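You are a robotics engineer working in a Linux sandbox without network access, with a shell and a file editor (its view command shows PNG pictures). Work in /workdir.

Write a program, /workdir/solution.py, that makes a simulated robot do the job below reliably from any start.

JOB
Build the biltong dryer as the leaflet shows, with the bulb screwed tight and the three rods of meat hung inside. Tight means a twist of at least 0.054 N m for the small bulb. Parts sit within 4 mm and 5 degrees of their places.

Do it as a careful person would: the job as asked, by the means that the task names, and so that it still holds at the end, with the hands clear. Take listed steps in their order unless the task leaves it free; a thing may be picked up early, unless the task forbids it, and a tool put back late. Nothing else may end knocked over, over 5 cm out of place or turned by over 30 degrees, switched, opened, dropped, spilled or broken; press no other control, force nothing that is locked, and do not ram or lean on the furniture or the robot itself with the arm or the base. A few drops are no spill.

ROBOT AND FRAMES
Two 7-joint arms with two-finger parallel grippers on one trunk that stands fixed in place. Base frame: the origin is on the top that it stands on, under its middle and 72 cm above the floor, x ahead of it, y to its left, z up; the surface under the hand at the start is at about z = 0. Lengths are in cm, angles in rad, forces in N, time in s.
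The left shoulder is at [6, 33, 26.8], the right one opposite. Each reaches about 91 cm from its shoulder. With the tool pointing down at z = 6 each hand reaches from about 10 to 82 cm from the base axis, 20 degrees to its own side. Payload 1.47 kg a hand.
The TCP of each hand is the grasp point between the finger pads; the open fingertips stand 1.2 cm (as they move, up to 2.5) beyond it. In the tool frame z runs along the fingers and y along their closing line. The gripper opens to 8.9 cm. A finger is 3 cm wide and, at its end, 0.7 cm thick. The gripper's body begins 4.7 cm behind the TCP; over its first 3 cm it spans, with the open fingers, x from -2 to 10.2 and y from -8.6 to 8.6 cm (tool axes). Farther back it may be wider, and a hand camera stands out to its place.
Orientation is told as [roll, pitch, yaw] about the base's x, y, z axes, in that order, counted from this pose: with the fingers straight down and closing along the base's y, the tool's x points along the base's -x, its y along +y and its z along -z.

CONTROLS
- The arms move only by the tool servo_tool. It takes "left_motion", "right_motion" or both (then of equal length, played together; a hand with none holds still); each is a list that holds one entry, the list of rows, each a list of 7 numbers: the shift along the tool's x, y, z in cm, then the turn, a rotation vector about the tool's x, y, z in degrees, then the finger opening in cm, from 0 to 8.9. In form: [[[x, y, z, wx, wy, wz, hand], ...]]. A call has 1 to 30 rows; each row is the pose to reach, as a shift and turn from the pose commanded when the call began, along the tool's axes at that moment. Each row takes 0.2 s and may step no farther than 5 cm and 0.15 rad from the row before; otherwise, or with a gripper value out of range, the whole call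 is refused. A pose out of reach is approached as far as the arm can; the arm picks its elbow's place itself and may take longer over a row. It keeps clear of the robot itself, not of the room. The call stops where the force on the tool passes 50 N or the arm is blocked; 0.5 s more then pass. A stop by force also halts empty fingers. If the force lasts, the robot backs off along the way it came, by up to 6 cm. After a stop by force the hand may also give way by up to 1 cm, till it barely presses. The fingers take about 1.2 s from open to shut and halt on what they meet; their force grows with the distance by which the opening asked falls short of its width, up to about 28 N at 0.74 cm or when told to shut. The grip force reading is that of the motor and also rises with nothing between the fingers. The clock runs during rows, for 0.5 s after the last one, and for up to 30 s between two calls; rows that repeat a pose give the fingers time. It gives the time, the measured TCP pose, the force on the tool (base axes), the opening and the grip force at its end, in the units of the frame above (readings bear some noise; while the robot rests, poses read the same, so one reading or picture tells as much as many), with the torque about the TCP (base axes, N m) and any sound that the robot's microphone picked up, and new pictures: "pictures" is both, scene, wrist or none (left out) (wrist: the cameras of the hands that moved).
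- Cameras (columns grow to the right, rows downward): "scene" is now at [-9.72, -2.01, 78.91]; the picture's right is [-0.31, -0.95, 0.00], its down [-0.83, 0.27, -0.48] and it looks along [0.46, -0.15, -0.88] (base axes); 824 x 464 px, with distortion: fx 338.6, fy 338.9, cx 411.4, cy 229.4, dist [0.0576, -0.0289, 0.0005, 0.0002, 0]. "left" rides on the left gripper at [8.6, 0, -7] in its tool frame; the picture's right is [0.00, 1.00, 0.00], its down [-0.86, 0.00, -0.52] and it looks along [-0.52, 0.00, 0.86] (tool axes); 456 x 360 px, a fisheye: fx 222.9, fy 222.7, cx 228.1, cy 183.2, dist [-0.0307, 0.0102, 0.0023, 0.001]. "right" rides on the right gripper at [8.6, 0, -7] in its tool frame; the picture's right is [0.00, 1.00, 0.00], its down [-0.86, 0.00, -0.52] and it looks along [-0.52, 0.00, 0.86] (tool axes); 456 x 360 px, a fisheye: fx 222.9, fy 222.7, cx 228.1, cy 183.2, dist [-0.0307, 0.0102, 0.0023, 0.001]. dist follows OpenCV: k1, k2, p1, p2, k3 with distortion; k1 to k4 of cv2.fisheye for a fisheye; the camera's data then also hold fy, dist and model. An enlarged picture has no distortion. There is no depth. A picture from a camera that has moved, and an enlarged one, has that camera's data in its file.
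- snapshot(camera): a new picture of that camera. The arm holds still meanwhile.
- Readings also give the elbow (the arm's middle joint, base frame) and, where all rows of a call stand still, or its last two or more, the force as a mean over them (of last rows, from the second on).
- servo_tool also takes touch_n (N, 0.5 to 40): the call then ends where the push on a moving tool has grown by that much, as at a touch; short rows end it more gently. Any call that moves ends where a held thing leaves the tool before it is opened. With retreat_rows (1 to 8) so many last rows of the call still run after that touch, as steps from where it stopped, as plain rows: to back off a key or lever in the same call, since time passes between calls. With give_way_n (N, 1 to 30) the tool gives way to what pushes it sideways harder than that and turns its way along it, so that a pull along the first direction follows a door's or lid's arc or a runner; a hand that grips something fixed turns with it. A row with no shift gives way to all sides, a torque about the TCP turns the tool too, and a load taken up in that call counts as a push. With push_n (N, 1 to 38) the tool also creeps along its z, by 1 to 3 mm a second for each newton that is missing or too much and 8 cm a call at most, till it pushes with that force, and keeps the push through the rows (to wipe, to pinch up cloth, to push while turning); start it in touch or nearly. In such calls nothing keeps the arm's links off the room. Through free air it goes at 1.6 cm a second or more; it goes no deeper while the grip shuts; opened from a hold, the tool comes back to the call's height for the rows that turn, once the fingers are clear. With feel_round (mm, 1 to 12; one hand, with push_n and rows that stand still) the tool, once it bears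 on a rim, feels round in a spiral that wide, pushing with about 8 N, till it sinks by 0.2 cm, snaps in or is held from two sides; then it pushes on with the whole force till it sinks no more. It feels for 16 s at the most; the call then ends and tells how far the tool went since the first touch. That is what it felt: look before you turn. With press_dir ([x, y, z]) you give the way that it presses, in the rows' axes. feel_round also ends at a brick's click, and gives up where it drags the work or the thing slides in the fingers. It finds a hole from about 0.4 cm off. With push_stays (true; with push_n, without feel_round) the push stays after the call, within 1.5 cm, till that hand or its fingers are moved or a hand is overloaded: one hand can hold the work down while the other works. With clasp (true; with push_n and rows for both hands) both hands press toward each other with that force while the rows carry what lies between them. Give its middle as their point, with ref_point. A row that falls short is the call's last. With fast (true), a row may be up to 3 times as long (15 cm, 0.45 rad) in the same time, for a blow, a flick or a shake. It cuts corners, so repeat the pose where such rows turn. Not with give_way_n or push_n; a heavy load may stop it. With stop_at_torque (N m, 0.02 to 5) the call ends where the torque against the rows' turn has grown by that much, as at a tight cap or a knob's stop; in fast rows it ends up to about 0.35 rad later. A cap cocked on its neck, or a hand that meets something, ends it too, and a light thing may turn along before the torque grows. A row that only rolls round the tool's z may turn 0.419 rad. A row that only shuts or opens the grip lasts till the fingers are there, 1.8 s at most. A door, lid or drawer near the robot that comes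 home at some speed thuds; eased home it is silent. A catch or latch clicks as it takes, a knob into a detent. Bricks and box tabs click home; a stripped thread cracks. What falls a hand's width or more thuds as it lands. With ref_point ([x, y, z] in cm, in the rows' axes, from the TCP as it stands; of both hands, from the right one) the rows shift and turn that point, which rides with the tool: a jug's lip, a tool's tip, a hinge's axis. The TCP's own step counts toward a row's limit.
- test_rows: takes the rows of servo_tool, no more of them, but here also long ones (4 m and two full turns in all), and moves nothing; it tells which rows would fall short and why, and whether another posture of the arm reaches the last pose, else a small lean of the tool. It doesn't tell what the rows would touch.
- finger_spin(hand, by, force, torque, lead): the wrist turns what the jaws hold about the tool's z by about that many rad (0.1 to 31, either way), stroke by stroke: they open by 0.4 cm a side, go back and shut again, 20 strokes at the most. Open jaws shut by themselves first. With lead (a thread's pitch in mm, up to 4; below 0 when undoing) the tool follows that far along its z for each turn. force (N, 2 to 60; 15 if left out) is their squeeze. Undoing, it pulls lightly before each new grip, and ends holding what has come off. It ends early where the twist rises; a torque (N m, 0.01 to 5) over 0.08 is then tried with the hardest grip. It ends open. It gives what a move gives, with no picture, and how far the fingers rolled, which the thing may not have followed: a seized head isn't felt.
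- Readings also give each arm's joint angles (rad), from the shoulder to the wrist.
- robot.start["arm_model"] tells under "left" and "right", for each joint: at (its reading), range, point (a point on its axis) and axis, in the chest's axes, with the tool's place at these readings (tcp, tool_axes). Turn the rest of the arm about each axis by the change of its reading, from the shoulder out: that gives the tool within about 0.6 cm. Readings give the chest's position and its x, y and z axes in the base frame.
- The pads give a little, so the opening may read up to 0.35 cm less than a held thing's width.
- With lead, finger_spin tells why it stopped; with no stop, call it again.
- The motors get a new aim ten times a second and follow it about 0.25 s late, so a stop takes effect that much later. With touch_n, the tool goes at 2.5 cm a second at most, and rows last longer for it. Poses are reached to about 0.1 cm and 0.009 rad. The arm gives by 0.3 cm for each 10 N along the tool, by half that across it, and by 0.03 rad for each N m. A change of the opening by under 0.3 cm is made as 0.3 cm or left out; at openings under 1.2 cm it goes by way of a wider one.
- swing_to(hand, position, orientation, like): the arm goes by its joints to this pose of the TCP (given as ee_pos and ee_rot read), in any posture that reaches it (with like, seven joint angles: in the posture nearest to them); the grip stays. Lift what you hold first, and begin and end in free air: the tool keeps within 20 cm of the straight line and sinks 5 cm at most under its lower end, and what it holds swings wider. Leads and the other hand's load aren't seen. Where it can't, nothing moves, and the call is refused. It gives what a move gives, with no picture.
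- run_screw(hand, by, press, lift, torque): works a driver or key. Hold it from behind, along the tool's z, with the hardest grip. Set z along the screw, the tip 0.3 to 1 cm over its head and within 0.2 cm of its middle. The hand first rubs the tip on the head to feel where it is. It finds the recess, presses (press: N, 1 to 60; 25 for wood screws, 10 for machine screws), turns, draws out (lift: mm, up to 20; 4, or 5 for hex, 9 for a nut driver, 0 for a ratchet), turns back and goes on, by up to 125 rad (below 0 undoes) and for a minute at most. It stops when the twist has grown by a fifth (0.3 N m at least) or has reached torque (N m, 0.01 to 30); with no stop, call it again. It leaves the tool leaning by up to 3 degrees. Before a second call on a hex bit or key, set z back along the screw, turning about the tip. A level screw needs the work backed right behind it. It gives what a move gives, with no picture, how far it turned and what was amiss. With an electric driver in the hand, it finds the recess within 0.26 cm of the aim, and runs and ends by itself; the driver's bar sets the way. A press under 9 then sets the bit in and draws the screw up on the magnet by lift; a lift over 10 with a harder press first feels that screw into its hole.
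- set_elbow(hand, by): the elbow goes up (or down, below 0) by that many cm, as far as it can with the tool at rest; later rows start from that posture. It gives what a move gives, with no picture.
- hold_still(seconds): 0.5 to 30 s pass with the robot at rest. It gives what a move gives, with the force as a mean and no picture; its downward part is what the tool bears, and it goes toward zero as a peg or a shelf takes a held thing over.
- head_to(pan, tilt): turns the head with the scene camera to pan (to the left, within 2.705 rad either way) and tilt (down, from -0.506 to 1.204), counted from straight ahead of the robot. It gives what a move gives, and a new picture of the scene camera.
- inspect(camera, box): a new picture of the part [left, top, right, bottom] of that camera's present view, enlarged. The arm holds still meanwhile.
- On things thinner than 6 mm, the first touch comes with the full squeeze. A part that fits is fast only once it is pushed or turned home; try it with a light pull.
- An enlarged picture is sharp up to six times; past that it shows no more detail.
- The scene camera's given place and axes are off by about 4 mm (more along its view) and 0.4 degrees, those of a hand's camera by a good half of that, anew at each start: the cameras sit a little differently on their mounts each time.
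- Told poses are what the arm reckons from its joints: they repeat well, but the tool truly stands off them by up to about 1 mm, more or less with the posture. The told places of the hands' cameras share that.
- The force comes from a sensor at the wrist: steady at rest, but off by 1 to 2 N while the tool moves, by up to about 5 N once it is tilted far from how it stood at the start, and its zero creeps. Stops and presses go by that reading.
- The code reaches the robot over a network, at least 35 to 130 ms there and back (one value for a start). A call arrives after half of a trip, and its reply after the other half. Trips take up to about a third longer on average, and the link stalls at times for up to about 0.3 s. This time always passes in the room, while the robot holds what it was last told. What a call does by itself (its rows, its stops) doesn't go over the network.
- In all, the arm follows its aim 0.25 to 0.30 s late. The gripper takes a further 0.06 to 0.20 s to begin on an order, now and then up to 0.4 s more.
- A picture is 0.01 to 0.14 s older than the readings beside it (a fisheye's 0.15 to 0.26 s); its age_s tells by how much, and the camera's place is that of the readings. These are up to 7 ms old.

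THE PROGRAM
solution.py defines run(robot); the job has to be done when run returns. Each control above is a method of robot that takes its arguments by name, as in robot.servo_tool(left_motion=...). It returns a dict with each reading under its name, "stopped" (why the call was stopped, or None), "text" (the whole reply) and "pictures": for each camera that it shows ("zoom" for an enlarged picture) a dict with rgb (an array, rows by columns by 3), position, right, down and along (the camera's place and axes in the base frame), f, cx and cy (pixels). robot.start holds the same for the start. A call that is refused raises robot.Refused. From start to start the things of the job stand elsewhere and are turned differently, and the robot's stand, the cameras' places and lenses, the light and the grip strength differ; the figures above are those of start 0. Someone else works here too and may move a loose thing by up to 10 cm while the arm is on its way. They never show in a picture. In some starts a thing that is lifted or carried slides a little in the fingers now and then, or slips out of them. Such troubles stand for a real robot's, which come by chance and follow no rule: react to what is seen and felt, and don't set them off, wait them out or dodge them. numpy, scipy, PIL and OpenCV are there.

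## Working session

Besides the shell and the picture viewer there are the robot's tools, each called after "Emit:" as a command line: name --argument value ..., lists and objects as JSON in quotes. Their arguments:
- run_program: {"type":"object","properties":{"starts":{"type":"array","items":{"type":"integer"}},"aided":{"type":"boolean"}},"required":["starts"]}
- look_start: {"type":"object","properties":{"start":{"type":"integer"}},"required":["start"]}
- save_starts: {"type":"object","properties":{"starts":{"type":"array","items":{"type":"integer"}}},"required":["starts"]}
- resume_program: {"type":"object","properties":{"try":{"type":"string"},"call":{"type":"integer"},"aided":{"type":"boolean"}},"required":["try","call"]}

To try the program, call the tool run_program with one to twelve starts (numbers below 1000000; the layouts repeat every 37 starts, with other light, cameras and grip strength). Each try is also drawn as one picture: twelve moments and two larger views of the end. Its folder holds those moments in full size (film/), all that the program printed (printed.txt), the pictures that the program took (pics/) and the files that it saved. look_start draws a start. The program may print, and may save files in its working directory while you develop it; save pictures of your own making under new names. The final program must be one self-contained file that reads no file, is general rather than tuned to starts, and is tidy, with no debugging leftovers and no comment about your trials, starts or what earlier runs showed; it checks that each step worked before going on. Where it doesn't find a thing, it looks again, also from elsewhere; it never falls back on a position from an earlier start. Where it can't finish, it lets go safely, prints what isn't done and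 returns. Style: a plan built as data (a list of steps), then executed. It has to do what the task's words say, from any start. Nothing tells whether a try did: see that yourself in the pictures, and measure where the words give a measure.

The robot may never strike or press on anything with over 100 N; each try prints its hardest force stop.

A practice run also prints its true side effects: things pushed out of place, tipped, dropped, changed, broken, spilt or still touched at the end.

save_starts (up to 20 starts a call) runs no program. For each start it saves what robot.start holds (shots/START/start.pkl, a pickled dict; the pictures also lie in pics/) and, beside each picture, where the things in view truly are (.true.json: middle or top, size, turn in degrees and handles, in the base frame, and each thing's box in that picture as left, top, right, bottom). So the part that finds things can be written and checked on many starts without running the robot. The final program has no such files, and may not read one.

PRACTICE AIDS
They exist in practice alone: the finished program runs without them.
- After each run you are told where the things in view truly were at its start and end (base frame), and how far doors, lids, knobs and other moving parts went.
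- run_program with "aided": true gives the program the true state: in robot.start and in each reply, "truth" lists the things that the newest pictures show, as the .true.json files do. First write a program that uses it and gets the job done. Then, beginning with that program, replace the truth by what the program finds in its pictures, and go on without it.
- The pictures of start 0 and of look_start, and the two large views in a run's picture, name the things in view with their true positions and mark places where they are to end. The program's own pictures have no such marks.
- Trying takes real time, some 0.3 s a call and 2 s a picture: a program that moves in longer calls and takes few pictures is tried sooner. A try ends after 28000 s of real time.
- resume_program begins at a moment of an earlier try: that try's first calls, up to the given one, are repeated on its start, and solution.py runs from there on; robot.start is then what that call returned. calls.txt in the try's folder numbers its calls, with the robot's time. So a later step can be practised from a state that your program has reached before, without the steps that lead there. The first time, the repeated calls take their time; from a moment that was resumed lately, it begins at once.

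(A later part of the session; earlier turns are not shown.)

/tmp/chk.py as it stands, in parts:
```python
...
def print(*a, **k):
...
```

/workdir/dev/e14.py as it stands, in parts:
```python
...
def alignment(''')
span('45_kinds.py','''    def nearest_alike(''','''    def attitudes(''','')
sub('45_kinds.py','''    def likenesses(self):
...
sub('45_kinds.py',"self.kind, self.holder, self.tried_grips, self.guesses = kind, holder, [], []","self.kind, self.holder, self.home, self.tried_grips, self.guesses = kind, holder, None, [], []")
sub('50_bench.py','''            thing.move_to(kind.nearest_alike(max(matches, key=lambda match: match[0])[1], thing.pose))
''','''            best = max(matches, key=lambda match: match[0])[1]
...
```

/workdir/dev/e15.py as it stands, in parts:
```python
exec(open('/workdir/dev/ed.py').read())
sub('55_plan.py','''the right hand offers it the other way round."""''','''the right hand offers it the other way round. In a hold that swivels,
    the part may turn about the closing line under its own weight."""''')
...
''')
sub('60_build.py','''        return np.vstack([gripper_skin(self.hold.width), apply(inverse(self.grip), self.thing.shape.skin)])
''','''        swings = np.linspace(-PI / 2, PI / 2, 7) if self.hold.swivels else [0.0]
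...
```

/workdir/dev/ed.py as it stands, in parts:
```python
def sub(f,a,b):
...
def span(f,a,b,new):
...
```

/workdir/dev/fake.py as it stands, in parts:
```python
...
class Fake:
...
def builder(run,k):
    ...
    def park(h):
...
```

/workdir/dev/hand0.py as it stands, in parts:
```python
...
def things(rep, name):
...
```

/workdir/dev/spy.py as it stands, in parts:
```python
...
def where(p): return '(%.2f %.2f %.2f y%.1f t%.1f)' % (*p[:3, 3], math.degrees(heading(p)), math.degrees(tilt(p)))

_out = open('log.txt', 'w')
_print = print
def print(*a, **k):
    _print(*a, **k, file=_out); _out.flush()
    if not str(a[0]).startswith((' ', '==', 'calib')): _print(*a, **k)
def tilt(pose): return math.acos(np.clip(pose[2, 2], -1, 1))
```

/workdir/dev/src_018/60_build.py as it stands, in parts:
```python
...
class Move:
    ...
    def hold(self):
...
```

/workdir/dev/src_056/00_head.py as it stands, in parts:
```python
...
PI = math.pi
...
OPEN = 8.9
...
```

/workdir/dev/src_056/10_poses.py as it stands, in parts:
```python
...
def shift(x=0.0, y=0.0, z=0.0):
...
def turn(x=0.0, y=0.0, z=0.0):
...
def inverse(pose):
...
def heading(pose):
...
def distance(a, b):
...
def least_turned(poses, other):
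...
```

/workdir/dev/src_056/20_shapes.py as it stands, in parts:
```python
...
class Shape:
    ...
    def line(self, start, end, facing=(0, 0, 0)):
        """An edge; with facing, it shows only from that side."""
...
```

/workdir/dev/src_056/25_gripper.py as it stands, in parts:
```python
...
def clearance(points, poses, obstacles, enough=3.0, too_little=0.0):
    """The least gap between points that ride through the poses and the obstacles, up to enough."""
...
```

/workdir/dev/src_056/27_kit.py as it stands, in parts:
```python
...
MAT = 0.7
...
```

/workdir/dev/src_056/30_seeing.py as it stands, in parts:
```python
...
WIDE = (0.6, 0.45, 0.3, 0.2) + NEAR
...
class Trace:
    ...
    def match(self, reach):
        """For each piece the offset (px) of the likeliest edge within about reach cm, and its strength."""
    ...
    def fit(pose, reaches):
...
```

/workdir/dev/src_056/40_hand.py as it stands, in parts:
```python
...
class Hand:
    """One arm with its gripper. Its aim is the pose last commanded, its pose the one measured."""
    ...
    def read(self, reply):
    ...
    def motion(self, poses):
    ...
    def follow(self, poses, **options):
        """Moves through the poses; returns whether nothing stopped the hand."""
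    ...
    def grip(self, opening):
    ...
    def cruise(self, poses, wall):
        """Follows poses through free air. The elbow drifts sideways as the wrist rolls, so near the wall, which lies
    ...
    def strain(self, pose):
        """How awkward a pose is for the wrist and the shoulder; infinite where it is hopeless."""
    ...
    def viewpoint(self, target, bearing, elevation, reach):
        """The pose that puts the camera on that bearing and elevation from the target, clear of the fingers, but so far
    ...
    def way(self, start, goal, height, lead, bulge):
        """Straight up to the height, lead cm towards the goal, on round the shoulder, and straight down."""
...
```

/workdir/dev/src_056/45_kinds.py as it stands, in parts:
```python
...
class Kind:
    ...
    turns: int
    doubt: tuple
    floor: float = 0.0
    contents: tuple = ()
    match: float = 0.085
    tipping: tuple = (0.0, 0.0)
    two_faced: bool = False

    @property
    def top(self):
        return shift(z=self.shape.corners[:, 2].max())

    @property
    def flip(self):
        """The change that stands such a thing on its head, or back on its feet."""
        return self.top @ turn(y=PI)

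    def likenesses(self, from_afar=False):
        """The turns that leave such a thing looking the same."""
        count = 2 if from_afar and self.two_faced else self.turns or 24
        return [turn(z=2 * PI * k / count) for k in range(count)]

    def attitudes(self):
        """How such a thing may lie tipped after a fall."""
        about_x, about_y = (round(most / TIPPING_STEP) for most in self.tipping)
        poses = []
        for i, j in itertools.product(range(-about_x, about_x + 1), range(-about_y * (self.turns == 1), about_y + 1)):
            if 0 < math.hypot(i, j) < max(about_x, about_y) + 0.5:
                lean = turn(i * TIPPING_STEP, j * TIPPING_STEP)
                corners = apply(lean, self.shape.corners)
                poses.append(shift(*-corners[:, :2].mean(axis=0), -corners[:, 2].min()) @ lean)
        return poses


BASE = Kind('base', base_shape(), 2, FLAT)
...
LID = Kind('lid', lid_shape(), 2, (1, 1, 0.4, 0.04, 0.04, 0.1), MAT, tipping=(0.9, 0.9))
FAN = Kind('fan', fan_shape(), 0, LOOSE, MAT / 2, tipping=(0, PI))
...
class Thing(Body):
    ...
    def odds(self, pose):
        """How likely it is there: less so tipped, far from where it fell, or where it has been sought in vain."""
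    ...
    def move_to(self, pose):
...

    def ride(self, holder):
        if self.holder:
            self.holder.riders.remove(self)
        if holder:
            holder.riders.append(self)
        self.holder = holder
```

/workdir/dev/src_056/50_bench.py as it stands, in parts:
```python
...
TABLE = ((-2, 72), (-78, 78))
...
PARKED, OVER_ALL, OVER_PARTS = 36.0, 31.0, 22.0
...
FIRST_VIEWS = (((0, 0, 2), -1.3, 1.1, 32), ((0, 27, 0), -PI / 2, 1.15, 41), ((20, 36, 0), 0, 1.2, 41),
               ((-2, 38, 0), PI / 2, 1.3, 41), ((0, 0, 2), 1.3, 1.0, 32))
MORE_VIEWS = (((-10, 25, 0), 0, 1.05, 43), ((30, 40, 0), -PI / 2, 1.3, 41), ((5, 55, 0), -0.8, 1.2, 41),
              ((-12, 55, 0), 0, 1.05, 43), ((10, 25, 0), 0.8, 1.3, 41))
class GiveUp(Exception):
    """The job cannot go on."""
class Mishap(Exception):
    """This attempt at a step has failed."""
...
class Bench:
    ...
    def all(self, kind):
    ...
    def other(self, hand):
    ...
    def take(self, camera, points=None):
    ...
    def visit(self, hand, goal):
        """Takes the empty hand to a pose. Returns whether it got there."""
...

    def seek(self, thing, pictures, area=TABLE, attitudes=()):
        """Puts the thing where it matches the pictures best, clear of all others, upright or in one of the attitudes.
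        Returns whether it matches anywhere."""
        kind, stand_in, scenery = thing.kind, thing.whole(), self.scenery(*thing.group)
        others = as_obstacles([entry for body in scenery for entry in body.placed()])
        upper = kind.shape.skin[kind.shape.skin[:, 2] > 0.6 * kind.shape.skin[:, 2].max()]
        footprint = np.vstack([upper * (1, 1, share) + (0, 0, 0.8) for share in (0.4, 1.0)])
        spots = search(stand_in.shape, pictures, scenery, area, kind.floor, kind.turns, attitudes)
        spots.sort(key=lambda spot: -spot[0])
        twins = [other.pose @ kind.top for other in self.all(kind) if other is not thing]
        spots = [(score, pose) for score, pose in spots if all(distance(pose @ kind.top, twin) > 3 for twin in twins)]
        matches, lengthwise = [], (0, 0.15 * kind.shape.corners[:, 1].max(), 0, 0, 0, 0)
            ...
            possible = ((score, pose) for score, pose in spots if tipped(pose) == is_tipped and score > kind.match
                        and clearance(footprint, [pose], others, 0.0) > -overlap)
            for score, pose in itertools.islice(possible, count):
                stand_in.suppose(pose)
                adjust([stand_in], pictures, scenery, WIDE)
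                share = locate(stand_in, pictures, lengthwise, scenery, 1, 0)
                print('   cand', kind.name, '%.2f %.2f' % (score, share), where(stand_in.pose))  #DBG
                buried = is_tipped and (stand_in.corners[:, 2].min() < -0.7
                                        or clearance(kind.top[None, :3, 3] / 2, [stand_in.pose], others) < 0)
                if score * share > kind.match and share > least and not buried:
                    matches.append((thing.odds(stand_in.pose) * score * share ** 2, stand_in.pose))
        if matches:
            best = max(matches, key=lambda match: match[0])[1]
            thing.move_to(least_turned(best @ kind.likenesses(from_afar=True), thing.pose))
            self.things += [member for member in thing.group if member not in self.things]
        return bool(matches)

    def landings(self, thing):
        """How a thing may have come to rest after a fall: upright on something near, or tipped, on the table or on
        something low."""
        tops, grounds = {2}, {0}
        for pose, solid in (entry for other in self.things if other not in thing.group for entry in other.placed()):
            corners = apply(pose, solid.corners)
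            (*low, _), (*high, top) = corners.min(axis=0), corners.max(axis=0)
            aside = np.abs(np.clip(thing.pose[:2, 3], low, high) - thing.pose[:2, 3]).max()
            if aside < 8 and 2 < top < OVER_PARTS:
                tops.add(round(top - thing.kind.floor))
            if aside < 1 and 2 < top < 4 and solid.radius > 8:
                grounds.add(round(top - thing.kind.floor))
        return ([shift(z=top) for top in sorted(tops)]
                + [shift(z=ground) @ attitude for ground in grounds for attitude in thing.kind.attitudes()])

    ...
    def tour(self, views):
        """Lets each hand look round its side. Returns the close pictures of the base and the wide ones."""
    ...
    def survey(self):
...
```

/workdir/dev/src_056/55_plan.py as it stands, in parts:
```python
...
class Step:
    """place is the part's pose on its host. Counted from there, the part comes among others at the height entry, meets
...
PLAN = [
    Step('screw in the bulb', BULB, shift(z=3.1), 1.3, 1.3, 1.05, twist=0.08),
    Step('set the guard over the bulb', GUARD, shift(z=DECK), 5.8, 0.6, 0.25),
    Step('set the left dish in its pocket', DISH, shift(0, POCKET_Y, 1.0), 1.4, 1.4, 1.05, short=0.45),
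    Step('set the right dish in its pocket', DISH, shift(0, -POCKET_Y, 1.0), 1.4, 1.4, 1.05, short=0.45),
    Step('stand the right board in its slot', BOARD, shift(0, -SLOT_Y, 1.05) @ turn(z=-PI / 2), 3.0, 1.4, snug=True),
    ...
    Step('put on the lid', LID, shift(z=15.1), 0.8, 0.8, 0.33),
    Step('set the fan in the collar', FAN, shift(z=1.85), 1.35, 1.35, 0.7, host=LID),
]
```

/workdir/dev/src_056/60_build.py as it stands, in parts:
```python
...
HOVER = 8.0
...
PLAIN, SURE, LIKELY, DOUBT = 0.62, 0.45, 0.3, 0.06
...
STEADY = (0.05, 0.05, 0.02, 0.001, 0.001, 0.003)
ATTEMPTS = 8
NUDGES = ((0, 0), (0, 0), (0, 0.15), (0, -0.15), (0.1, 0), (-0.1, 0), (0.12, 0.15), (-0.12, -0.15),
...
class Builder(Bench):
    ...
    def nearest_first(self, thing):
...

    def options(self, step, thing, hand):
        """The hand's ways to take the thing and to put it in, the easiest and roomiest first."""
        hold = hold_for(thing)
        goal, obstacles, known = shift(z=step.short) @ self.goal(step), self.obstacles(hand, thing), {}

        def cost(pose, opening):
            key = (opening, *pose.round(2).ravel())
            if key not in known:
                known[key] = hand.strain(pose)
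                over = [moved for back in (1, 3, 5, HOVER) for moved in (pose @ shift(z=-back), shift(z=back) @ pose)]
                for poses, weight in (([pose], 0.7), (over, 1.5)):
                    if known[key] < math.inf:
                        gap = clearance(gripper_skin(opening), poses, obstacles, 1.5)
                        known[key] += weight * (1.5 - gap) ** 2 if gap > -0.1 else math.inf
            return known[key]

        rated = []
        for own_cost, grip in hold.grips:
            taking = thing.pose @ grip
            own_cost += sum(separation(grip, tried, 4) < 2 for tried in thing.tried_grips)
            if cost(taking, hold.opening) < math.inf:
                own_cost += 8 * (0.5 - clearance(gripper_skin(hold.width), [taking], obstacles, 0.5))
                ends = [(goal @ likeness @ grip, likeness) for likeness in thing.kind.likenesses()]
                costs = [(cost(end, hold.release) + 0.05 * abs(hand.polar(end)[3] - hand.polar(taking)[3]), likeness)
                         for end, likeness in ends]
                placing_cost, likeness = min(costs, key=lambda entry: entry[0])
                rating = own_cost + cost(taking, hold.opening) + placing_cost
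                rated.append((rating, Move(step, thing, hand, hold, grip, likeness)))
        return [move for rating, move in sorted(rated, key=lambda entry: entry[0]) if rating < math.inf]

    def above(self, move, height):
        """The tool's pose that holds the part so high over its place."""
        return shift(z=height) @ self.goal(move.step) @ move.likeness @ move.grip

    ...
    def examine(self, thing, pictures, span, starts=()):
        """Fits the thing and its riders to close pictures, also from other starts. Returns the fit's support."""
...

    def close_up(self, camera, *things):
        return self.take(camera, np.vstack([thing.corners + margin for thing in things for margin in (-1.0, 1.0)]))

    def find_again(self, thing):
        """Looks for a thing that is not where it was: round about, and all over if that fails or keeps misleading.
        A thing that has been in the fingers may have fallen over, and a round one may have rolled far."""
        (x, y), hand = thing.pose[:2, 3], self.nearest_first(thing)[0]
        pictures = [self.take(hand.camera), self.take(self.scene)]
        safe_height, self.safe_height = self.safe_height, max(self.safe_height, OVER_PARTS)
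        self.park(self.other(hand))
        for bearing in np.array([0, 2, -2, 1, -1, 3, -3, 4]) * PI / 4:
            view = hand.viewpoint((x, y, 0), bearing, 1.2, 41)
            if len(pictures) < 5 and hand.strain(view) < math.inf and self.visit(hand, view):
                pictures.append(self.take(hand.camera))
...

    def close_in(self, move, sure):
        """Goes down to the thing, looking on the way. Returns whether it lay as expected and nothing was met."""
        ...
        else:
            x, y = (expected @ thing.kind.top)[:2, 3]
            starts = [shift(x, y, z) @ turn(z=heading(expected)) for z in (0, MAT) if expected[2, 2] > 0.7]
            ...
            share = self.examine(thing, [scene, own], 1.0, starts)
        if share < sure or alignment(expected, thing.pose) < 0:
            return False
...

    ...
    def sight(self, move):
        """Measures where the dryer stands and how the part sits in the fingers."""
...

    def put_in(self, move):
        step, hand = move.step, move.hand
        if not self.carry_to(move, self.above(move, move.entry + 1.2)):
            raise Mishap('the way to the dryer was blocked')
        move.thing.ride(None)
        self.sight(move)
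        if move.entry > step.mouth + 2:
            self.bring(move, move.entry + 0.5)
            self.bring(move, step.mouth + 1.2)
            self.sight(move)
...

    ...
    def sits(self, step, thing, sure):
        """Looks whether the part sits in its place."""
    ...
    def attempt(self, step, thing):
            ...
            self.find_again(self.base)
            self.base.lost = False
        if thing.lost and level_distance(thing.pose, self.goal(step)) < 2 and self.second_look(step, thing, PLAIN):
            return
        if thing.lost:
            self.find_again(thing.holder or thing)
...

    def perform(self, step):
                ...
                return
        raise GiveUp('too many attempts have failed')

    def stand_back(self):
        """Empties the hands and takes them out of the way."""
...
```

```bash
cd /workdir; cat dev/ed.py; cat dev/body_drop2.py; echo -----; cat dev/body_drop4.py; echo -----; cat dev/t62.py; grep -h "SLIP" runs/0{21,22,29,31,37,40,46,57}_*/log.txt 2>/dev/null
```

```text
def sub(f,a,b):
    s=open('/workdir/src/'+f).read(); assert s.count(a)==1,(f,a,s.count(a)); open('/workdir/src/'+f,'w').write(s.replace(a,b))
def span(f,a,b,new):
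    s=open('/workdir/src/'+f).read(); assert s.count(a)==1,(f,a,s.count(a)); i=s.index(a); j=s.index(b,i) if b else len(s); open('/workdir/src/'+f,'w').write(s[:i]+new+s[j:])
class _Counter:
    def __init__(s, robot): s._r = robot; s.n = 0; s.start = robot.start; s.Refused = robot.Refused; s.truth = {}
    def __getattr__(s, k):
        f = getattr(s._r, k)
        def g(**kw):
            s.n += 1; r = f(**kw)
            if r.get('truth') and r.get('pictures'):
                T = r['truth']; s.last = T['things'] if isinstance(T, dict) else T
            return r
        return g
def _dump(b, name):
    ids = {id(t): k for k, t in enumerate(b.things)}
    st = dict(things=[(t.kind.name, t.pose, t.built, ids.get(id(t.holder))) for t in b.things], wall=b.wall, calls=b.robot.n, start=b.robot.start, told=b.scene.told,
              mounts=[c.mount.pose for c in (b.scene, b.hands[0].camera, b.hands[1].camera)], hands=[(h.aim, h.opening, h.reply) for h in b.hands])
    _pickle.dump(st, open(name, 'wb'))
def run(robot):
    robot = _Counter(robot); b = Builder(robot); b.survey()
    seed = int(abs(robot.start['left_ee_pos'][0] * 100)); dice = np.random.default_rng(seed)
    script = [(1, 1), (2, 1), (3, 1), (4, 0), (5, 0), (11, 1), (12, 1)] if seed % 3 else [(2, 1), (4, 0), (5, 1), (6, 0), (7, 1), (11, 1), (12, 1)]
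    armed = [False]; cruise = Hand.cruise; seek = b.seek
    def dropping(hand, way, wall):
        if not (armed[0] and b.carried and b.carried.hand is hand): return cruise(hand, way, wall)
        armed[0] = False; move = b.carried
        far = [np.linalg.norm(p[:2, 3] - way[0][:2, 3]) for p in way]
        at = next(i for i, d in enumerate(far) if d >= dice.uniform(0.15, 0.75) * far[-1])
        part = way[:at + 2]
        if len(part) > 30: hand.follow(part[:-30]); at -= len(part) - 30; part = part[-30:]
        m = hand.motion(part)
        for r in m[hand.side + '_motion'][0][max(0, at - 1):]: r[6] = min(OPEN, move.hold.width + 1.5)
        hand.read(robot.servo_tool(**m)); hand.aim = hand.pose; hand.opening = min(OPEN, move.hold.width + 1.5)
        hand.line(shift(z=3) @ hand.aim); hand.grip(0.0); hand.line(shift(z=-1) @ hand.aim)
        return False
    def seeking(thing, *a):
        ok = seek(thing, *a)
        print('FOUND' if ok else 'NOT FOUND', thing.kind.name, where(thing.pose), [(t['centre'], t['tilt']) for t in robot.last if t['name'].endswith(thing.kind.name)], 'shot', len(_LOG), 'call', robot.n)
        return ok
    Hand.cruise = dropping; b.seek = seeking
    for k, drop in script:
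        armed[0] = bool(drop); _dump(b, 'state_%02d.pkl' % k); print('== step', k, PLAN[k].name, 'calls', robot.n); _TAG[0] = str(k)
        try:
            b.perform(PLAN[k])
            if drop: print('RECOVERED', k)
        except GiveUp as e:
            print('GIVE UP', k, e); b.stand_back()
            if k in (4, 5, 11): return
            b.things = [t for t in b.things if t.built or t.kind is not PLAN[k].kind or not t.handled]; b.safe_height = 16.0
    b.stand_back()
-----
class _Counter:
    def __init__(s, robot): s._r = robot; s.n = 0; s.start = robot.start; s.Refused = robot.Refused; s.truth = {}
    def __getattr__(s, k):
        f = getattr(s._r, k)
        def g(**kw):
            s.n += 1; r = f(**kw)
            if r.get('truth') and r.get('pictures'):
                T = r['truth']; s.last = T['things'] if isinstance(T, dict) else T
            return r
        return g
def _dump(b, name):
    ids = {id(t): k for k, t in enumerate(b.things)}
    st = dict(things=[(t.kind.name, t.pose, t.built, ids.get(id(t.holder))) for t in b.things], wall=b.wall, calls=b.robot.n, start=b.robot.start, told=b.scene.told,
              mounts=[c.mount.pose for c in (b.scene, b.hands[0].camera, b.hands[1].camera)], hands=[(h.aim, h.opening, h.reply) for h in b.hands])
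    _pickle.dump(st, open(name, 'wb'))
def run(robot):
    robot = _Counter(robot); b = Builder(robot); b.survey()
    seed = int(abs(robot.start['left_ee_pos'][0] * 100)); dice = np.random.default_rng(seed)
    script = [(4, 1), (5, 1), (6, 1), (7, 1)] if seed % 2 else [(4, 0), (5, 0), (6, 1), (7, 1)]
    armed = [False]; cruise = Hand.cruise; seek = b.seek
    def dropping(hand, way, wall):
        if not (armed[0] and b.carried and b.carried.hand is hand): return cruise(hand, way, wall)
        armed[0] = False; move = b.carried
        far = [np.linalg.norm(p[:2, 3] - way[0][:2, 3]) for p in way]
        if dice.random() < 0.35:
            h, dx = dice.uniform(10, 15), dice.choice((-1, 1)) * dice.uniform(0.2, 0.8)
            way = [shift(z=h * k / 4) @ way[0] for k in (1, 2, 3)] + [shift(dx, 0, h + k) @ way[0] for k in (0, 0.2, 0.4, 0.6)]; at = 5
        else:
            moving = [k for k in range(len(way) - 2) if far[k] > 1.5]; at = int(dice.choice(moving))
        print('DROP', move.thing.kind.name, where(way[at] @ inverse(move.grip)), 'call', robot.n)
        part = way[:at + 2]
        if len(part) > 30: hand.follow(part[:-30]); at -= len(part) - 30; part = part[-30:]
        m = hand.motion(part)
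        for r in m[hand.side + '_motion'][0][max(0, at - 1):]: r[6] = min(OPEN, move.hold.width + 1.5)
        hand.read(robot.servo_tool(**m)); hand.aim = hand.pose; hand.opening = min(OPEN, move.hold.width + 1.5)
        hand.line(shift(z=3) @ hand.aim); hand.grip(0.0); hand.line(shift(z=-1) @ hand.aim)
        return False
    def seeking(thing, *a):
        ok = seek(thing, *a)
        print(' FOUND' if ok else ' NOT FOUND', thing.kind.name, where(thing.pose), np.round(apply(thing.pose, thing.kind.top[:3, 3] / 2), 1), [(t['centre'], t['yaw'], t['tilt']) for t in robot.last if t['name'].endswith(thing.kind.name)], 'shot', len(_LOG), 'call', robot.n)
        return ok
    Hand.cruise = dropping; b.seek = seeking
    for k, drop in script:
        armed[0] = bool(drop); _dump(b, 'state_%02d.pkl' % k); print('== step', k, PLAN[k].name, 'calls', robot.n); _TAG[0] = str(k)
        try:
            b.perform(PLAN[k])
            if drop: print('RECOVERED', k)
        except GiveUp as e:
            print('GIVE UP', k, e); b.stand_back()
            return
            b.things = [t for t in b.things if t.built or t.kind is not PLAN[k].kind or not t.handled]; b.safe_height = 16.0
    b.stand_back()
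-----
exec(open('/workdir/dev/fake.py').read())
import time
CASES={'116':('046_start116',5,range(80,86),BOARD,(32.97,7.49,128.5)),'105':('040_start105',7,range(121,127),PANE,(43.75,22.82,0.4))}
def setup(name):
    run,k,nums,kind,(x,y,yaw)=CASES[name]
    b=builder(run,k); t=next(t for t in b.all(kind) if not t.built); t.ride(None); t.handled=t.lost=True; t.pose=shift(x,y,0)@turn(z=math.radians(yaw))
    P=[pic_of(shot(run,n)) for n in nums]
    return b,t,P
if __name__=='__main__':
    BOARD.tipping=PANE.tipping=(0.3,1.65)
    ims=[]
    for name in sys.argv[1:]:
        b,t,P=setup(name); x,y=t.pose[:2,3]; t0=time.time()
        L=b.landings(t); print(name,len(L))
        ok=b.seek(t,P,((x-18,x+18),(y-18,y+18)),L); print(ok,where(t.pose),time.time()-t0)
        ims+=[overlay([t],p,1,b.scenery(t)) for p in P[2:5]]
    sheet(ims,3)
SLIP dish (27.00 35.25 15.54 y50.3 t0.7) 0.087, -0.593, -0.515, 2.126, 0.035, 1.698, 1.143]
SLIP dish (26.82 9.42 12.65 y88.2 t0.1)  [-0.108, -0.592, -0.646, 2.068, -0.049, 1.768, 0.981]
SLIP dish (27.10 24.16 6.50 y-6.1 t0.3) 278.2
SLIP pane (43.99 23.92 15.07 y-0.9 t0.6) 478.2
SLIP dish (32.50 4.16 3.59 y177.0 t0.4) 410.2
SLIP fan (17.52 24.75 13.93 y0.3 t0.6) 675.4
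SLIP pane (43.75 22.82 15.08 y0.4 t0.3) 677.9
SLIP dish (25.84 27.96 6.69 y6.1 t0.3) 324.6
SLIP dish (25.84 47.27 16.00 y-20.7 t0.6) 397.3
SLIP pane (43.93 22.99 17.01 y-0.2 t1.0) 511.7
SLIP lid (32.77 2.54 18.73 y0.8 t0.4) 880.4
SLIP dish (36.00 33.96 16.38 y100.4 t5.4) 373.7
SLIP lid (16.54 -60.10 16.92 y66.9 t0.0) 759.4
SLIP end board (48.05 23.01 13.73 y-0.3 t0.1) 388.7
SLIP end board (31.37 -24.94 5.67 y-90.0 t0.3) 412.1
SLIP end board (52.72 28.11 14.68 y0.1 t0.4) 434.8
SLIP end board (32.97 7.49 16.85 y128.5 t0.1) 462.5
SLIP fan (17.13 21.85 15.83 y-0.1 t0.6) 859.9
SLIP fan (19.02 26.96 13.23 y-0.2 t0.2) 939.8
SLIP dish (30.13 47.93 10.64 y-10.1 t10.1) 348.6
SLIP end board (52.49 33.71 13.69 y-3.8 t0.2) 442.3
```

```bash
cd /workdir; cat > dev/e16.py <<'E'
exec(open('/workdir/dev/ed.py').read())
# whole lift checked
sub('60_build.py','''                over = [moved for back in (1, 3, 5, HOVER) for moved in (pose @ shift(z=-back), shift(z=back) @ pose)]
''','''                over = [moved for back in (1, 3, 5, HOVER) for moved in (pose @ shift(z=-back), shift(z=back) @ pose)]
                over += [shift(z=up) @ start for start in over[-2:] for up in np.arange(3, OVER_PARTS - start[2, 3], 3)]
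''')
# host check
sub('55_plan.py','''    Step('set the fan in the collar', FAN, shift(z=1.85), 1.35, 1.35, 0.7, host=LID),
]
''','''    Step('set the fan in the collar', FAN, shift(z=1.85), 1.35, 1.35, 0.7, host=LID),
]


def step_for(kind):
    return next(step for step in PLAN if step.kind is kind)
''')
sub('60_build.py','''    def put_in(self, move):
''','''    def check_host(self, move):
        """Makes sure that the part which is to take the load has not been knocked from its place."""
        host = self.all(move.step.host)[0]
        host.ride(None)
        host.built = self.sits(step_for(host.kind), host, LIKELY)
        if not host.built:
            move.origin = move.thing.home
            raise Mishap(f'the {host.kind.name} no longer sits in its place')
        host.ride(self.base)

    def put_in(self, move):
''')
sub('60_build.py','''        move.thing.ride(None)
        self.sight(move)
        if move.entry''','''        move.thing.ride(None)
        if step.host is not BASE:
            self.check_host(move)
        self.sight(move)
        if move.entry''')
sub('60_build.py','''            self.base.lost = False
''','''            self.base.lost = False
        if step.host is not BASE and not self.all(step.host)[0].built:
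            self.perform(step_for(step.host))
''')
sub('60_build.py',"raise GiveUp('too many attempts have failed')","raise GiveUp(f'too many attempts to {step.name} have failed')")
sub('60_build.py',"ATTEMPTS = 8","ATTEMPTS = 12")
E
python3 dev/e16.py
cat > dev/t73.py <<'E'
# does the longer lift check change the first option in recorded states?
exec(open('/workdir/dev/fake.py').read())
import time,os
src=open('/workdir/dev/src_056/60_build.py').read(); i=src.index('    def options'); j=src.index('    def above')
ns={}; exec('class Old:\n'+src[i:j],globals(),ns)
runs=sorted(glob.glob('/workdir/runs/052_*')+glob.glob('/workdir/runs/046_*')+glob.glob('/workdir/runs/029_*')+glob.glob('/workdir/runs/031_*'))[int(sys.argv[1])::2]
t1=t2=0
for r in runs:
    r=os.path.basename(r); out=[]
    for k in range(13):
        if not os.path.exists(f'/workdir/runs/{r}/state_{k:02d}.pkl'): continue
        try: b=builder(r,k)
        except Exception as e: out.append('ERR'); break
        t=next((t for t in b.all(PLAN[k].kind) if not t.built),None)
        if not t: continue
        h=b.nearest_first(t)[0]; b.park(b.other(h))
        t0=time.time(); o=ns['Old'].options(b,PLAN[k],t,h); t1+=time.time()-t0; t0=time.time(); n=b.options(PLAN[k],t,h); t2+=time.time()-t0
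        same=bool(o) and bool(n) and np.allclose(o[0].grip,n[0].grip) and np.allclose(o[0].likeness,n[0].likeness)
        if not same or len(n)<len(o): out.append(f'{k}:{len(o)}->{len(n)}{"" if same else "*"}')
    print(r,*out,flush=True)
print(t1,t2)
E
(python3 dev/t73.py 0 > /tmp/a0 2>&1 &  python3 dev/t73.py 1 > /tmp/a1 2>&1; wait); cat /tmp/a0 /tmp/a1
```

```text
029_start48
029_start50
029_start52
029_start54
029_start56
029_start58
031_start13
031_start16
031_start19
031_start25
031_start4
031_start6
046_start110 3:34->32
046_start112
046_start114 3:25->24
046_start116 3:30->25
046_start118 3:24->21 12:54->52
046_start120 3:26->23
052_start121 3:22->19
052_start123 3:34->33
052_start125 3:45->40
052_start127 3:30->26
052_start129 3:32->26
052_start131 3:29->27
52.84177565574646 63.465851068496704
029_start49
029_start51
029_start53
029_start55
029_start57
029_start59
031_start14
031_start18
031_start24
031_start36
031_start55
031_start9
046_start111 1:70->69
046_start113 12:38->36
046_start115 3:24->22
046_start117 3:9->9*
046_start119
046_start77 3:26->25
052_start122
052_start124 3:11->10
052_start126 3:23->19
052_start128
052_start130 3:33->31
052_start132 3:26->25
54.86621975898743 66.0562903881073
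```

```bash
cd /workdir; ls -d runs/03[2-6]_* runs/055_* | sed 's/runs\///' | tr '\n' ' '; echo; grep -h "SLIP\|FOUND\|RECOV\|GIVE" runs/035_*/log.txt | cut -c1-170 | head -40
```

```text
032_start0 032_start1 032_start10 032_start2 032_start3 032_start5 032_start7 032_start8 033_start0 033_start1 033_start10 033_start11 033_start12 033_start15 033_start18 033_start2 033_start3 033_start5 033_start7 033_start8 036_start12 036_start16 036_start18 036_start2 036_start3 036_start9 055_start0 055_start1 055_start12 055_start16 055_start18 055_start2 055_start20 055_start3 055_start5 055_start7 055_start8 055_start9 grep: runs/035_*/log.txt: No such file or directory
```

```bash
cd /workdir; head -30 runs/033_start0/log.txt | tail -12 | cut -c1-200; grep -H "SLIP\|FOUND" runs/033_start{0,1}/log.txt runs/036_start2/log.txt runs/055_start{2,16}/log.txt | sed 's/runs\///; s/\/log.txt//' | cut -c1-200 | head -50; cat dev/t43.py; ls runs/034* runs/035* -d 2>/dev/null
```

```text
036_start2:SLIP end board (43.54 28.02 9.90 y0.2 t0.2) 121.3
036_start2:FOUND end board (43.06 28.13 2.83 y-0.2 t18.2) [([40.8, 28.1, 9.8], 18), ([47.7, 28.0, 8.1], 0)] shot 29 call 88
036_start2:FOUND end board (35.10 28.05 2.94 y-179.4 t14.6) [([41.0, 28.1, 9.8], 17), ([47.7, 28.0, 8.1], 0)] shot 39 call 117
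036_start2:NOT FOUND end board (38.83 27.53 0.06 y-179.5 t1.2) [([40.9, 28.1, 9.8], 17), ([47.7, 28.0, 8.1], 0)] shot 70 call 209
055_start2:SLIP end board (42.46 28.00 17.71 y0.0 t0.2) 121.6
055_start2: FOUND end board (36.58 51.16 0.21 y90.3 t34.4) [36.7 47.   6.3] [([45.2, 28.1, 9.8], 180.0, 17), ([47.9, 28.0, 8.1], 180.0, 2)] shot 29 call 88
055_start2: NOT FOUND end board (33.17 51.99 0.19 y95.4 t35.4) [33.5 47.7  6.2] [([45.1, 28.1, 9.8], -180.0, 17), ([47.8, 28.0, 8.1], -180.0, 2)] shot 38 call 115
055_start2: NOT FOUND end board (33.17 51.99 0.19 y95.4 t35.4) [33.5 47.7  6.2] [([45.1, 28.1, 9.8], -180.0, 17), ([47.8, 28.0, 8.1], -180.0, 2)] shot 60 call 181
055_start16:SLIP end board (47.95 28.09 18.25 y0.0 t0.1) 118.2
055_start16: FOUND end board (48.07 28.23 2.67 y-0.2 t17.7) [45.8 28.2  9.7] [([45.9, 28.1, 9.8], 180.0, 18), ([52.7, 28.0, 8.1], 180.0, 0)] shot 28 call 85
055_start16:SLIP end board (48.15 28.21 16.79 y-0.0 t18.2) 203.0
055_start16:SLIP end board (53.09 28.13 16.44 y-0.3 t0.5) 264.7
055_start16: FOUND end board (37.75 30.96 1.41 y-1.2 t25.7) [40.8 30.   8.1] [([31.2, -20.0, 8.4], 90.0, 0), ([48.6, 29.2, 9.1], 176.0, 37)] shot 55 call 165
055_start16: NOT FOUND end board (42.89 29.67 0.54 y-0.1 t2.2) [43.2 29.7  7.9] [([31.2, -20.0, 8.4], 90.0, 0), ([48.5, 29.2, 9.1], 180.0, 39)] shot 64 call 192
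055_start16: NOT FOUND end board (42.89 29.67 0.54 y-0.1 t2.2) [43.2 29.7  7.9] [([31.2, -20.0, 8.4], 90.0, 0), ([48.5, 29.2, 9.1], 180.0, 39)] shot 87 call 261head: cannot open 'runs/033_start0/log.txt' for reading: No such file or directory
grep: runs/033_start0/log.txt: No such file or directory
grep: runs/033_start1/log.txt: No such file or directory
cat: dev/t43.py: No such file or directory
```

```bash
cd /workdir; ls runs/033_start0 runs/032_start0 runs/036_start2 | head -40 | tr '\n' ' '; echo; ls dev | tr '\n' ' '; for d in runs/*; do [ -f $d/log.txt ] && grep -q "FOUND" $d/log.txt && echo -n "$d "; done
```

```text
runs/032_start0:  runs/033_start0:  runs/036_start2: calls.txt film film.png log.txt printed.txt solution.py state_04.pkl 
basic.py body.py body_carry.py body_damp.py body_damp2.py body_damp3.py body_damp4.py body_drop2.py body_drop3.py body_drop4.py body_lost.py body_swing.py e10.py e11.py e12.py e13.py e14.py e15.py e16.py e9.py ed.py eng.py fake.py final.sh grid_body.py hand0.py io_.py kit0.py lost.sh mk.sh mont.py probe_data.py rect.py rectv.py refine.py solution_035.py solution_037.py solution_052.py solution_056.py spy.py src_018 src_021 src_024 src_028 src_029 src_031 src_033 src_034 src_035 src_037 src_040 src_046 src_052 src_056 src_pre_tidy st.py t1.py t10.py t11.py t12.py t13.py t14.py t15.py t16.py t17.py t18.py t19.py t2.py t20.py t3.py t4.py t45.py t5.py t50.py t51.py t52.py t53.py t6.py t60.py t61.py t62.py t63.py t64.py t65.py t7.py t70.py t71.py t72.py t73.py t8.py t9.py where.py x.sh y.sh z.sh runs/036_start12 runs/036_start16 runs/036_start18 runs/036_start2 runs/036_start3 runs/036_start9 runs/055_start0 runs/055_start1 runs/055_start12 runs/055_start16 runs/055_start18 runs/055_start2 runs/055_start20 runs/055_start3 runs/055_start5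 runs/055_start7 runs/055_start8 runs/055_start9 
```

```bash
cd /workdir; cat > dev/e17.py <<'E'
exec(open('/workdir/dev/ed.py').read())
sub('45_kinds.py','''    @property
    def flip(self):
''','''    @property
    def middle(self):
        return shift(z=self.top[2, 3] / 2)

    @property
    def flip(self):
''')
sub('45_kinds.py','''    def attitudes(self):
''','''    def lookalikes(self, pose, flipped):
        """Poses that are easily taken for this one: level, tipped more or less, and if asked the other way up."""
        (x, y), lies = (pose @ self.top)[:2, 3], pose[2, 2] < 0.7
        poses = [] if lies else [shift(x, y, z) @ turn(z=heading(pose)) for z in (0, MAT)]
        if lies and self.turns:
            poses += [pose @ hinge @ turn(y=angle) @ inverse(hinge)
                      for hinge in (np.eye(4), self.top) for angle in (-0.22, 0.22)]
        return poses + [pose @ self.flip] * (flipped and (lies or not self.turns))

    def attitudes(self):
''')
span('50_bench.py','    def seek(self, thing, pictures, area=TABLE, attitudes=()):','        kind, stand_in, scenery','''    def matches(self, thing, pictures, area=TABLE, attitudes=()):
        """Where the thing matches the pictures, clear of all others, upright or in one of the attitudes; best first."""
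''')
sub('50_bench.py',"clearance(kind.top[None, :3, 3] / 2, [stand_in.pose], others) < 0)","clearance(kind.middle[None, :3, 3], [stand_in.pose], others) < 0)")
span('50_bench.py','''        if matches:
            best = max(''','    def landings','''        return [pose for _, pose in sorted(matches, key=lambda match: -match[0])]

    def seek(self, thing, pictures, area=TABLE):
        """Puts a thing where it matches the pictures best. Returns whether it matches anywhere."""
        poses = self.matches(thing, pictures, area)
        if poses:
            thing.settle(poses[0])
            self.things += [member for member in thing.group if member not in self.things]
        return bool(poses)

''')
sub('45_kinds.py','''    def ride(self, holder):
''','''    def settle(self, pose):
        """Moves it to the pose, or to one that looks the same from afar and turns it less."""
        self.move_to(least_turned(pose @ self.kind.likenesses(from_afar=True), self.pose))

    def ride(self, holder):
''')
span('60_build.py','    def find_again(self, thing):','    def close_in','''    def circle_over(self, hand, spot, count):
        """Takes the hand to so many viewpoints round the spot, one for each item drawn."""
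        self.park(self.other(hand))
        views = (hand.viewpoint(spot, bearing, 1.2, 41) for bearing in np.array([0, 2, -2, 1, -1, 3, -3, 4]) * PI / 4)
        return itertools.islice((v for v in views if hand.strain(v) < math.inf and self.visit(hand, v)), count)

    def verify(self, thing, poses):
        """Looks closely at the first few places among the poses. Returns the support and the pose at each."""
        kind, before, fits = thing.kind, thing.pose, []
        while poses and len(fits) < PLACES and all(share < ENOUGH for share, _ in fits):
            near = [distance(pose @ kind.middle, poses[0] @ kind.middle) < 4 for pose in poses]
            here, poses = ([pose for pose, is_near in zip(poses, near) if is_near == wanted] for wanted in (True, False))
            thing.move_to(here[0])
            hand = self.nearest_first(thing)[0]
            pictures = [self.close_up(hand.camera, thing, margin=2.5)
                        for _ in self.circle_over(hand, (thing.pose @ kind.middle)[:3, 3] * (1, 1, 0), 2)]
            pictures.append(self.close_up(self.scene, thing, margin=2.5))
            starts = here[1:3] + [other for pose in here[:2] for other in kind.lookalikes(pose, thing.handled)]
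            fits.append((self.examine(thing, pictures, 1.0, starts), thing.pose))
            thing.move_to(before)
        return fits

    def find_again(self, thing):
        """Looks for a thing that is not where it was: round about, and all over if that fails or keeps misleading.
        A thing that has been in the fingers may have fallen over, and a round one may have rolled far."""
        (x, y), hand = thing.pose[:2, 3], self.nearest_first(thing)[0]
        pictures = [self.take(hand.camera), self.take(self.scene)]
        safe_height, self.safe_height = self.safe_height, max(self.safe_height, OVER_PARTS)
        pictures += [self.take(hand.camera) for _ in self.circle_over(hand, (x, y, 0), 3)]
        self.park(hand)
        pictures.append(self.take(self.scene))
        around, landings = ((x - 18, x + 18), (y - 18, y + 18)), self.landings(thing) if thing.handled else ()
        fits = self.verify(thing, self.matches(thing, pictures, around, landings))
        if len(thing.guesses) % 3 == 2 or all(share < SURE for share, _ in fits):
            pictures = self.tour(FIRST_VIEWS + MORE_VIEWS)[1] + pictures
            fits += self.verify(thing, self.matches(thing, pictures, TABLE, () if thing.kind.turns else landings))
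        share, pose = max(fits, key=lambda fit: fit[0] * thing.odds(fit[1]) ** 0.2, default=(0, None))
        if share < LIKELY:
            raise GiveUp(f'the {thing.kind.name} is nowhere to be seen')
        thing.settle(pose)
        thing.guesses.append(thing.pose)
        self.safe_height = safe_height

''')
span('60_build.py','''            x, y = (expected @ thing.kind.top)[:2, 3]''','''        if share < sure or''','''            starts = thing.kind.lookalikes(expected, thing.handled and not (thing.kind.turns or self.carried))
            share = self.examine(thing, [scene, own], 1.0, starts)
''')
sub('60_build.py','''    def close_up(self, camera, *things):
        return self.take(camera, np.vstack([thing.corners + margin for thing in things for margin in (-1.0, 1.0)]))''',
'''    def close_up(self, camera, *things, margin=1.0):
        return self.take(camera, np.vstack([thing.corners + side * margin for thing in things for side in (-1, 1)]))''')
sub('60_build.py','ATTEMPTS = 12\n','ATTEMPTS = 12\nPLACES, ENOUGH = 4, 0.62\n')
E
python3 dev/e17.py
cat > dev/body_drop5.py <<'E'
PLACES, ENOUGH = 3, 2.0
class _Counter:
    def __init__(s, robot): s._r = robot; s.n = 0; s.start = robot.start; s.Refused = robot.Refused; s.truth = {}
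    def __getattr__(s, k):
        f = getattr(s._r, k)
        def g(**kw):
            s.n += 1; r = f(**kw)
            if r.get('truth') and r.get('pictures'):
                T = r['truth']
                for name in {t['name'] for t in (T['things'] if isinstance(T, dict) else T)}:
                    s.truth[name] = [t for t in (T['things'] if isinstance(T, dict) else T) if t['name'] == name]
                    s.seen.append(s.truth[name])
            return r
        return g
def _dump(b, name, **more):
    ids = {id(t): k for k, t in enumerate(b.things)}
    st = dict(things=[(t.kind.name, t.pose, t.built, ids.get(id(t.holder))) for t in b.things], wall=b.wall, calls=b.robot.n, start=b.robot.start, told=b.scene.told,
              mounts=[c.mount.pose for c in (b.scene, b.hands[0].camera, b.hands[1].camera)], hands=[(h.aim, h.opening, h.reply) for h in b.hands], **more)
    _pickle.dump(st, open(name, 'wb'))
def run(robot):
    robot = _Counter(robot); robot.seen = []; b = Builder(robot); b.survey()
    seed = int(abs(robot.start['left_ee_pos'][0] * 100)); dice = np.random.default_rng(seed + SALT)
    script = [(1, 1), (2, 1), (3, 1), (4, seed % 2), (5, seed % 2), (6, 1 - seed % 2), (7, 1 - seed % 2), (11, 1), (12, 1)]
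    armed = [False]; cruise = Hand.cruise; find = b.find_again; verify = b.verify; count = [20]
    def dropping(hand, way, wall):
        if not (armed[0] and b.carried and b.carried.hand is hand): return cruise(hand, way, wall)
        armed[0] = False; move = b.carried
        far = [np.linalg.norm(p[:2, 3] - way[0][:2, 3]) for p in way]
        moving = [k for k in range(len(way) - 2) if far[k] > 0.5]; at = int(dice.choice(moving))
        print(' DROP', move.thing.kind.name, where(way[at] @ inverse(move.grip)), 'call', robot.n)
        part = way[:at + 2]
        if len(part) > 30: hand.follow(part[:-30]); at -= len(part) - 30; part = part[-30:]
        m = hand.motion(part)
        for r in m[hand.side + '_motion'][0][max(0, at - 1):]: r[6] = min(OPEN, move.hold.width + 1.5)
        hand.read(robot.servo_tool(**m)); hand.aim = hand.pose; hand.opening = min(OPEN, move.hold.width + 1.5)
        hand.line(shift(z=3) @ hand.aim); hand.grip(0.0); hand.line(shift(z=-1) @ hand.aim)
        return False
    def truth(thing):
        lists = [l for l in robot.seen if l[0]['name'].endswith(thing.kind.name)]
        return [(t['centre'], t['yaw'], t['tilt']) for t in max(lists[::-1], key=len)] if lists else []
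    def finding(thing):
        count[0] += 1; robot.seen = []; first = len(_LOG) + 1; more = dict(index=b.things.index(thing), handled=thing.handled, guesses=list(thing.guesses), first=first)
        _dump(b, 'state_%02d.pkl' % count[0], **more); print(' FIND', count[0], thing.kind.name, where(thing.pose), 'call', robot.n, 'shot', first)
        try: find(thing)
        finally:
            print(' FOUND', count[0], thing.kind.name, where(thing.pose), np.round((thing.pose @ thing.kind.middle)[:3, 3], 1), truth(thing), 'shot', len(_LOG), 'call', robot.n)
            _pickle.dump(truth(thing), open('truth_%02d.pkl' % count[0], 'wb'))
    def verifying(thing, poses):
        print(' WIDE up to shot', len(_LOG)); fits = verify(thing, poses)
        for share, pose in fits:
            miss = min([np.linalg.norm((pose @ thing.kind.middle)[:3, 3] - c) for c, _, _ in truth(thing)], default=99)
            print(' FIT %.2f miss %.1f' % (share, miss), where(pose))
        return fits
    Hand.cruise = dropping; b.find_again = finding; b.verify = verifying
    for k, drop in script:
        armed[0] = bool(drop); _dump(b, 'state_%02d.pkl' % k); print('== step', k, PLAN[k].name, 'calls', robot.n); _TAG[0] = str(k)
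        try:
            b.perform(PLAN[k])
            if drop: print(' RECOVERED', k)
        except GiveUp as e:
            print('GIVE UP', k, e); b.stand_back()
            if k in (4, 5, 11): return
            b.things = [t for t in b.things if t.built or t.kind is not PLAN[k].kind or not t.handled]; b.safe_height = 16.0
    b.stand_back()
E
(echo "SALT = 0; ATTEMPTS = 4"; cat dev/body_drop5.py) | dev/y.sh; python3 - <<'E'
import re
s=open('/workdir/dev/spy.py').read()
if 'QUIET' not in s:
    s=s.replace("if not str(a[0]).startswith((' ', '==', 'calib')): _print(*a, **k)","if not QUIET and not str(a[0]).startswith((' ', '==', 'calib')): _print(*a, **k)").replace("_out = open","QUIET = False\n_out = open")
    open('/workdir/dev/spy.py','w').write(s)
E
(echo "SALT = 0; ATTEMPTS = 4; QUIET = True"; cat dev/body_drop5.py) | dev/y.sh
```

```text
(no output)
```

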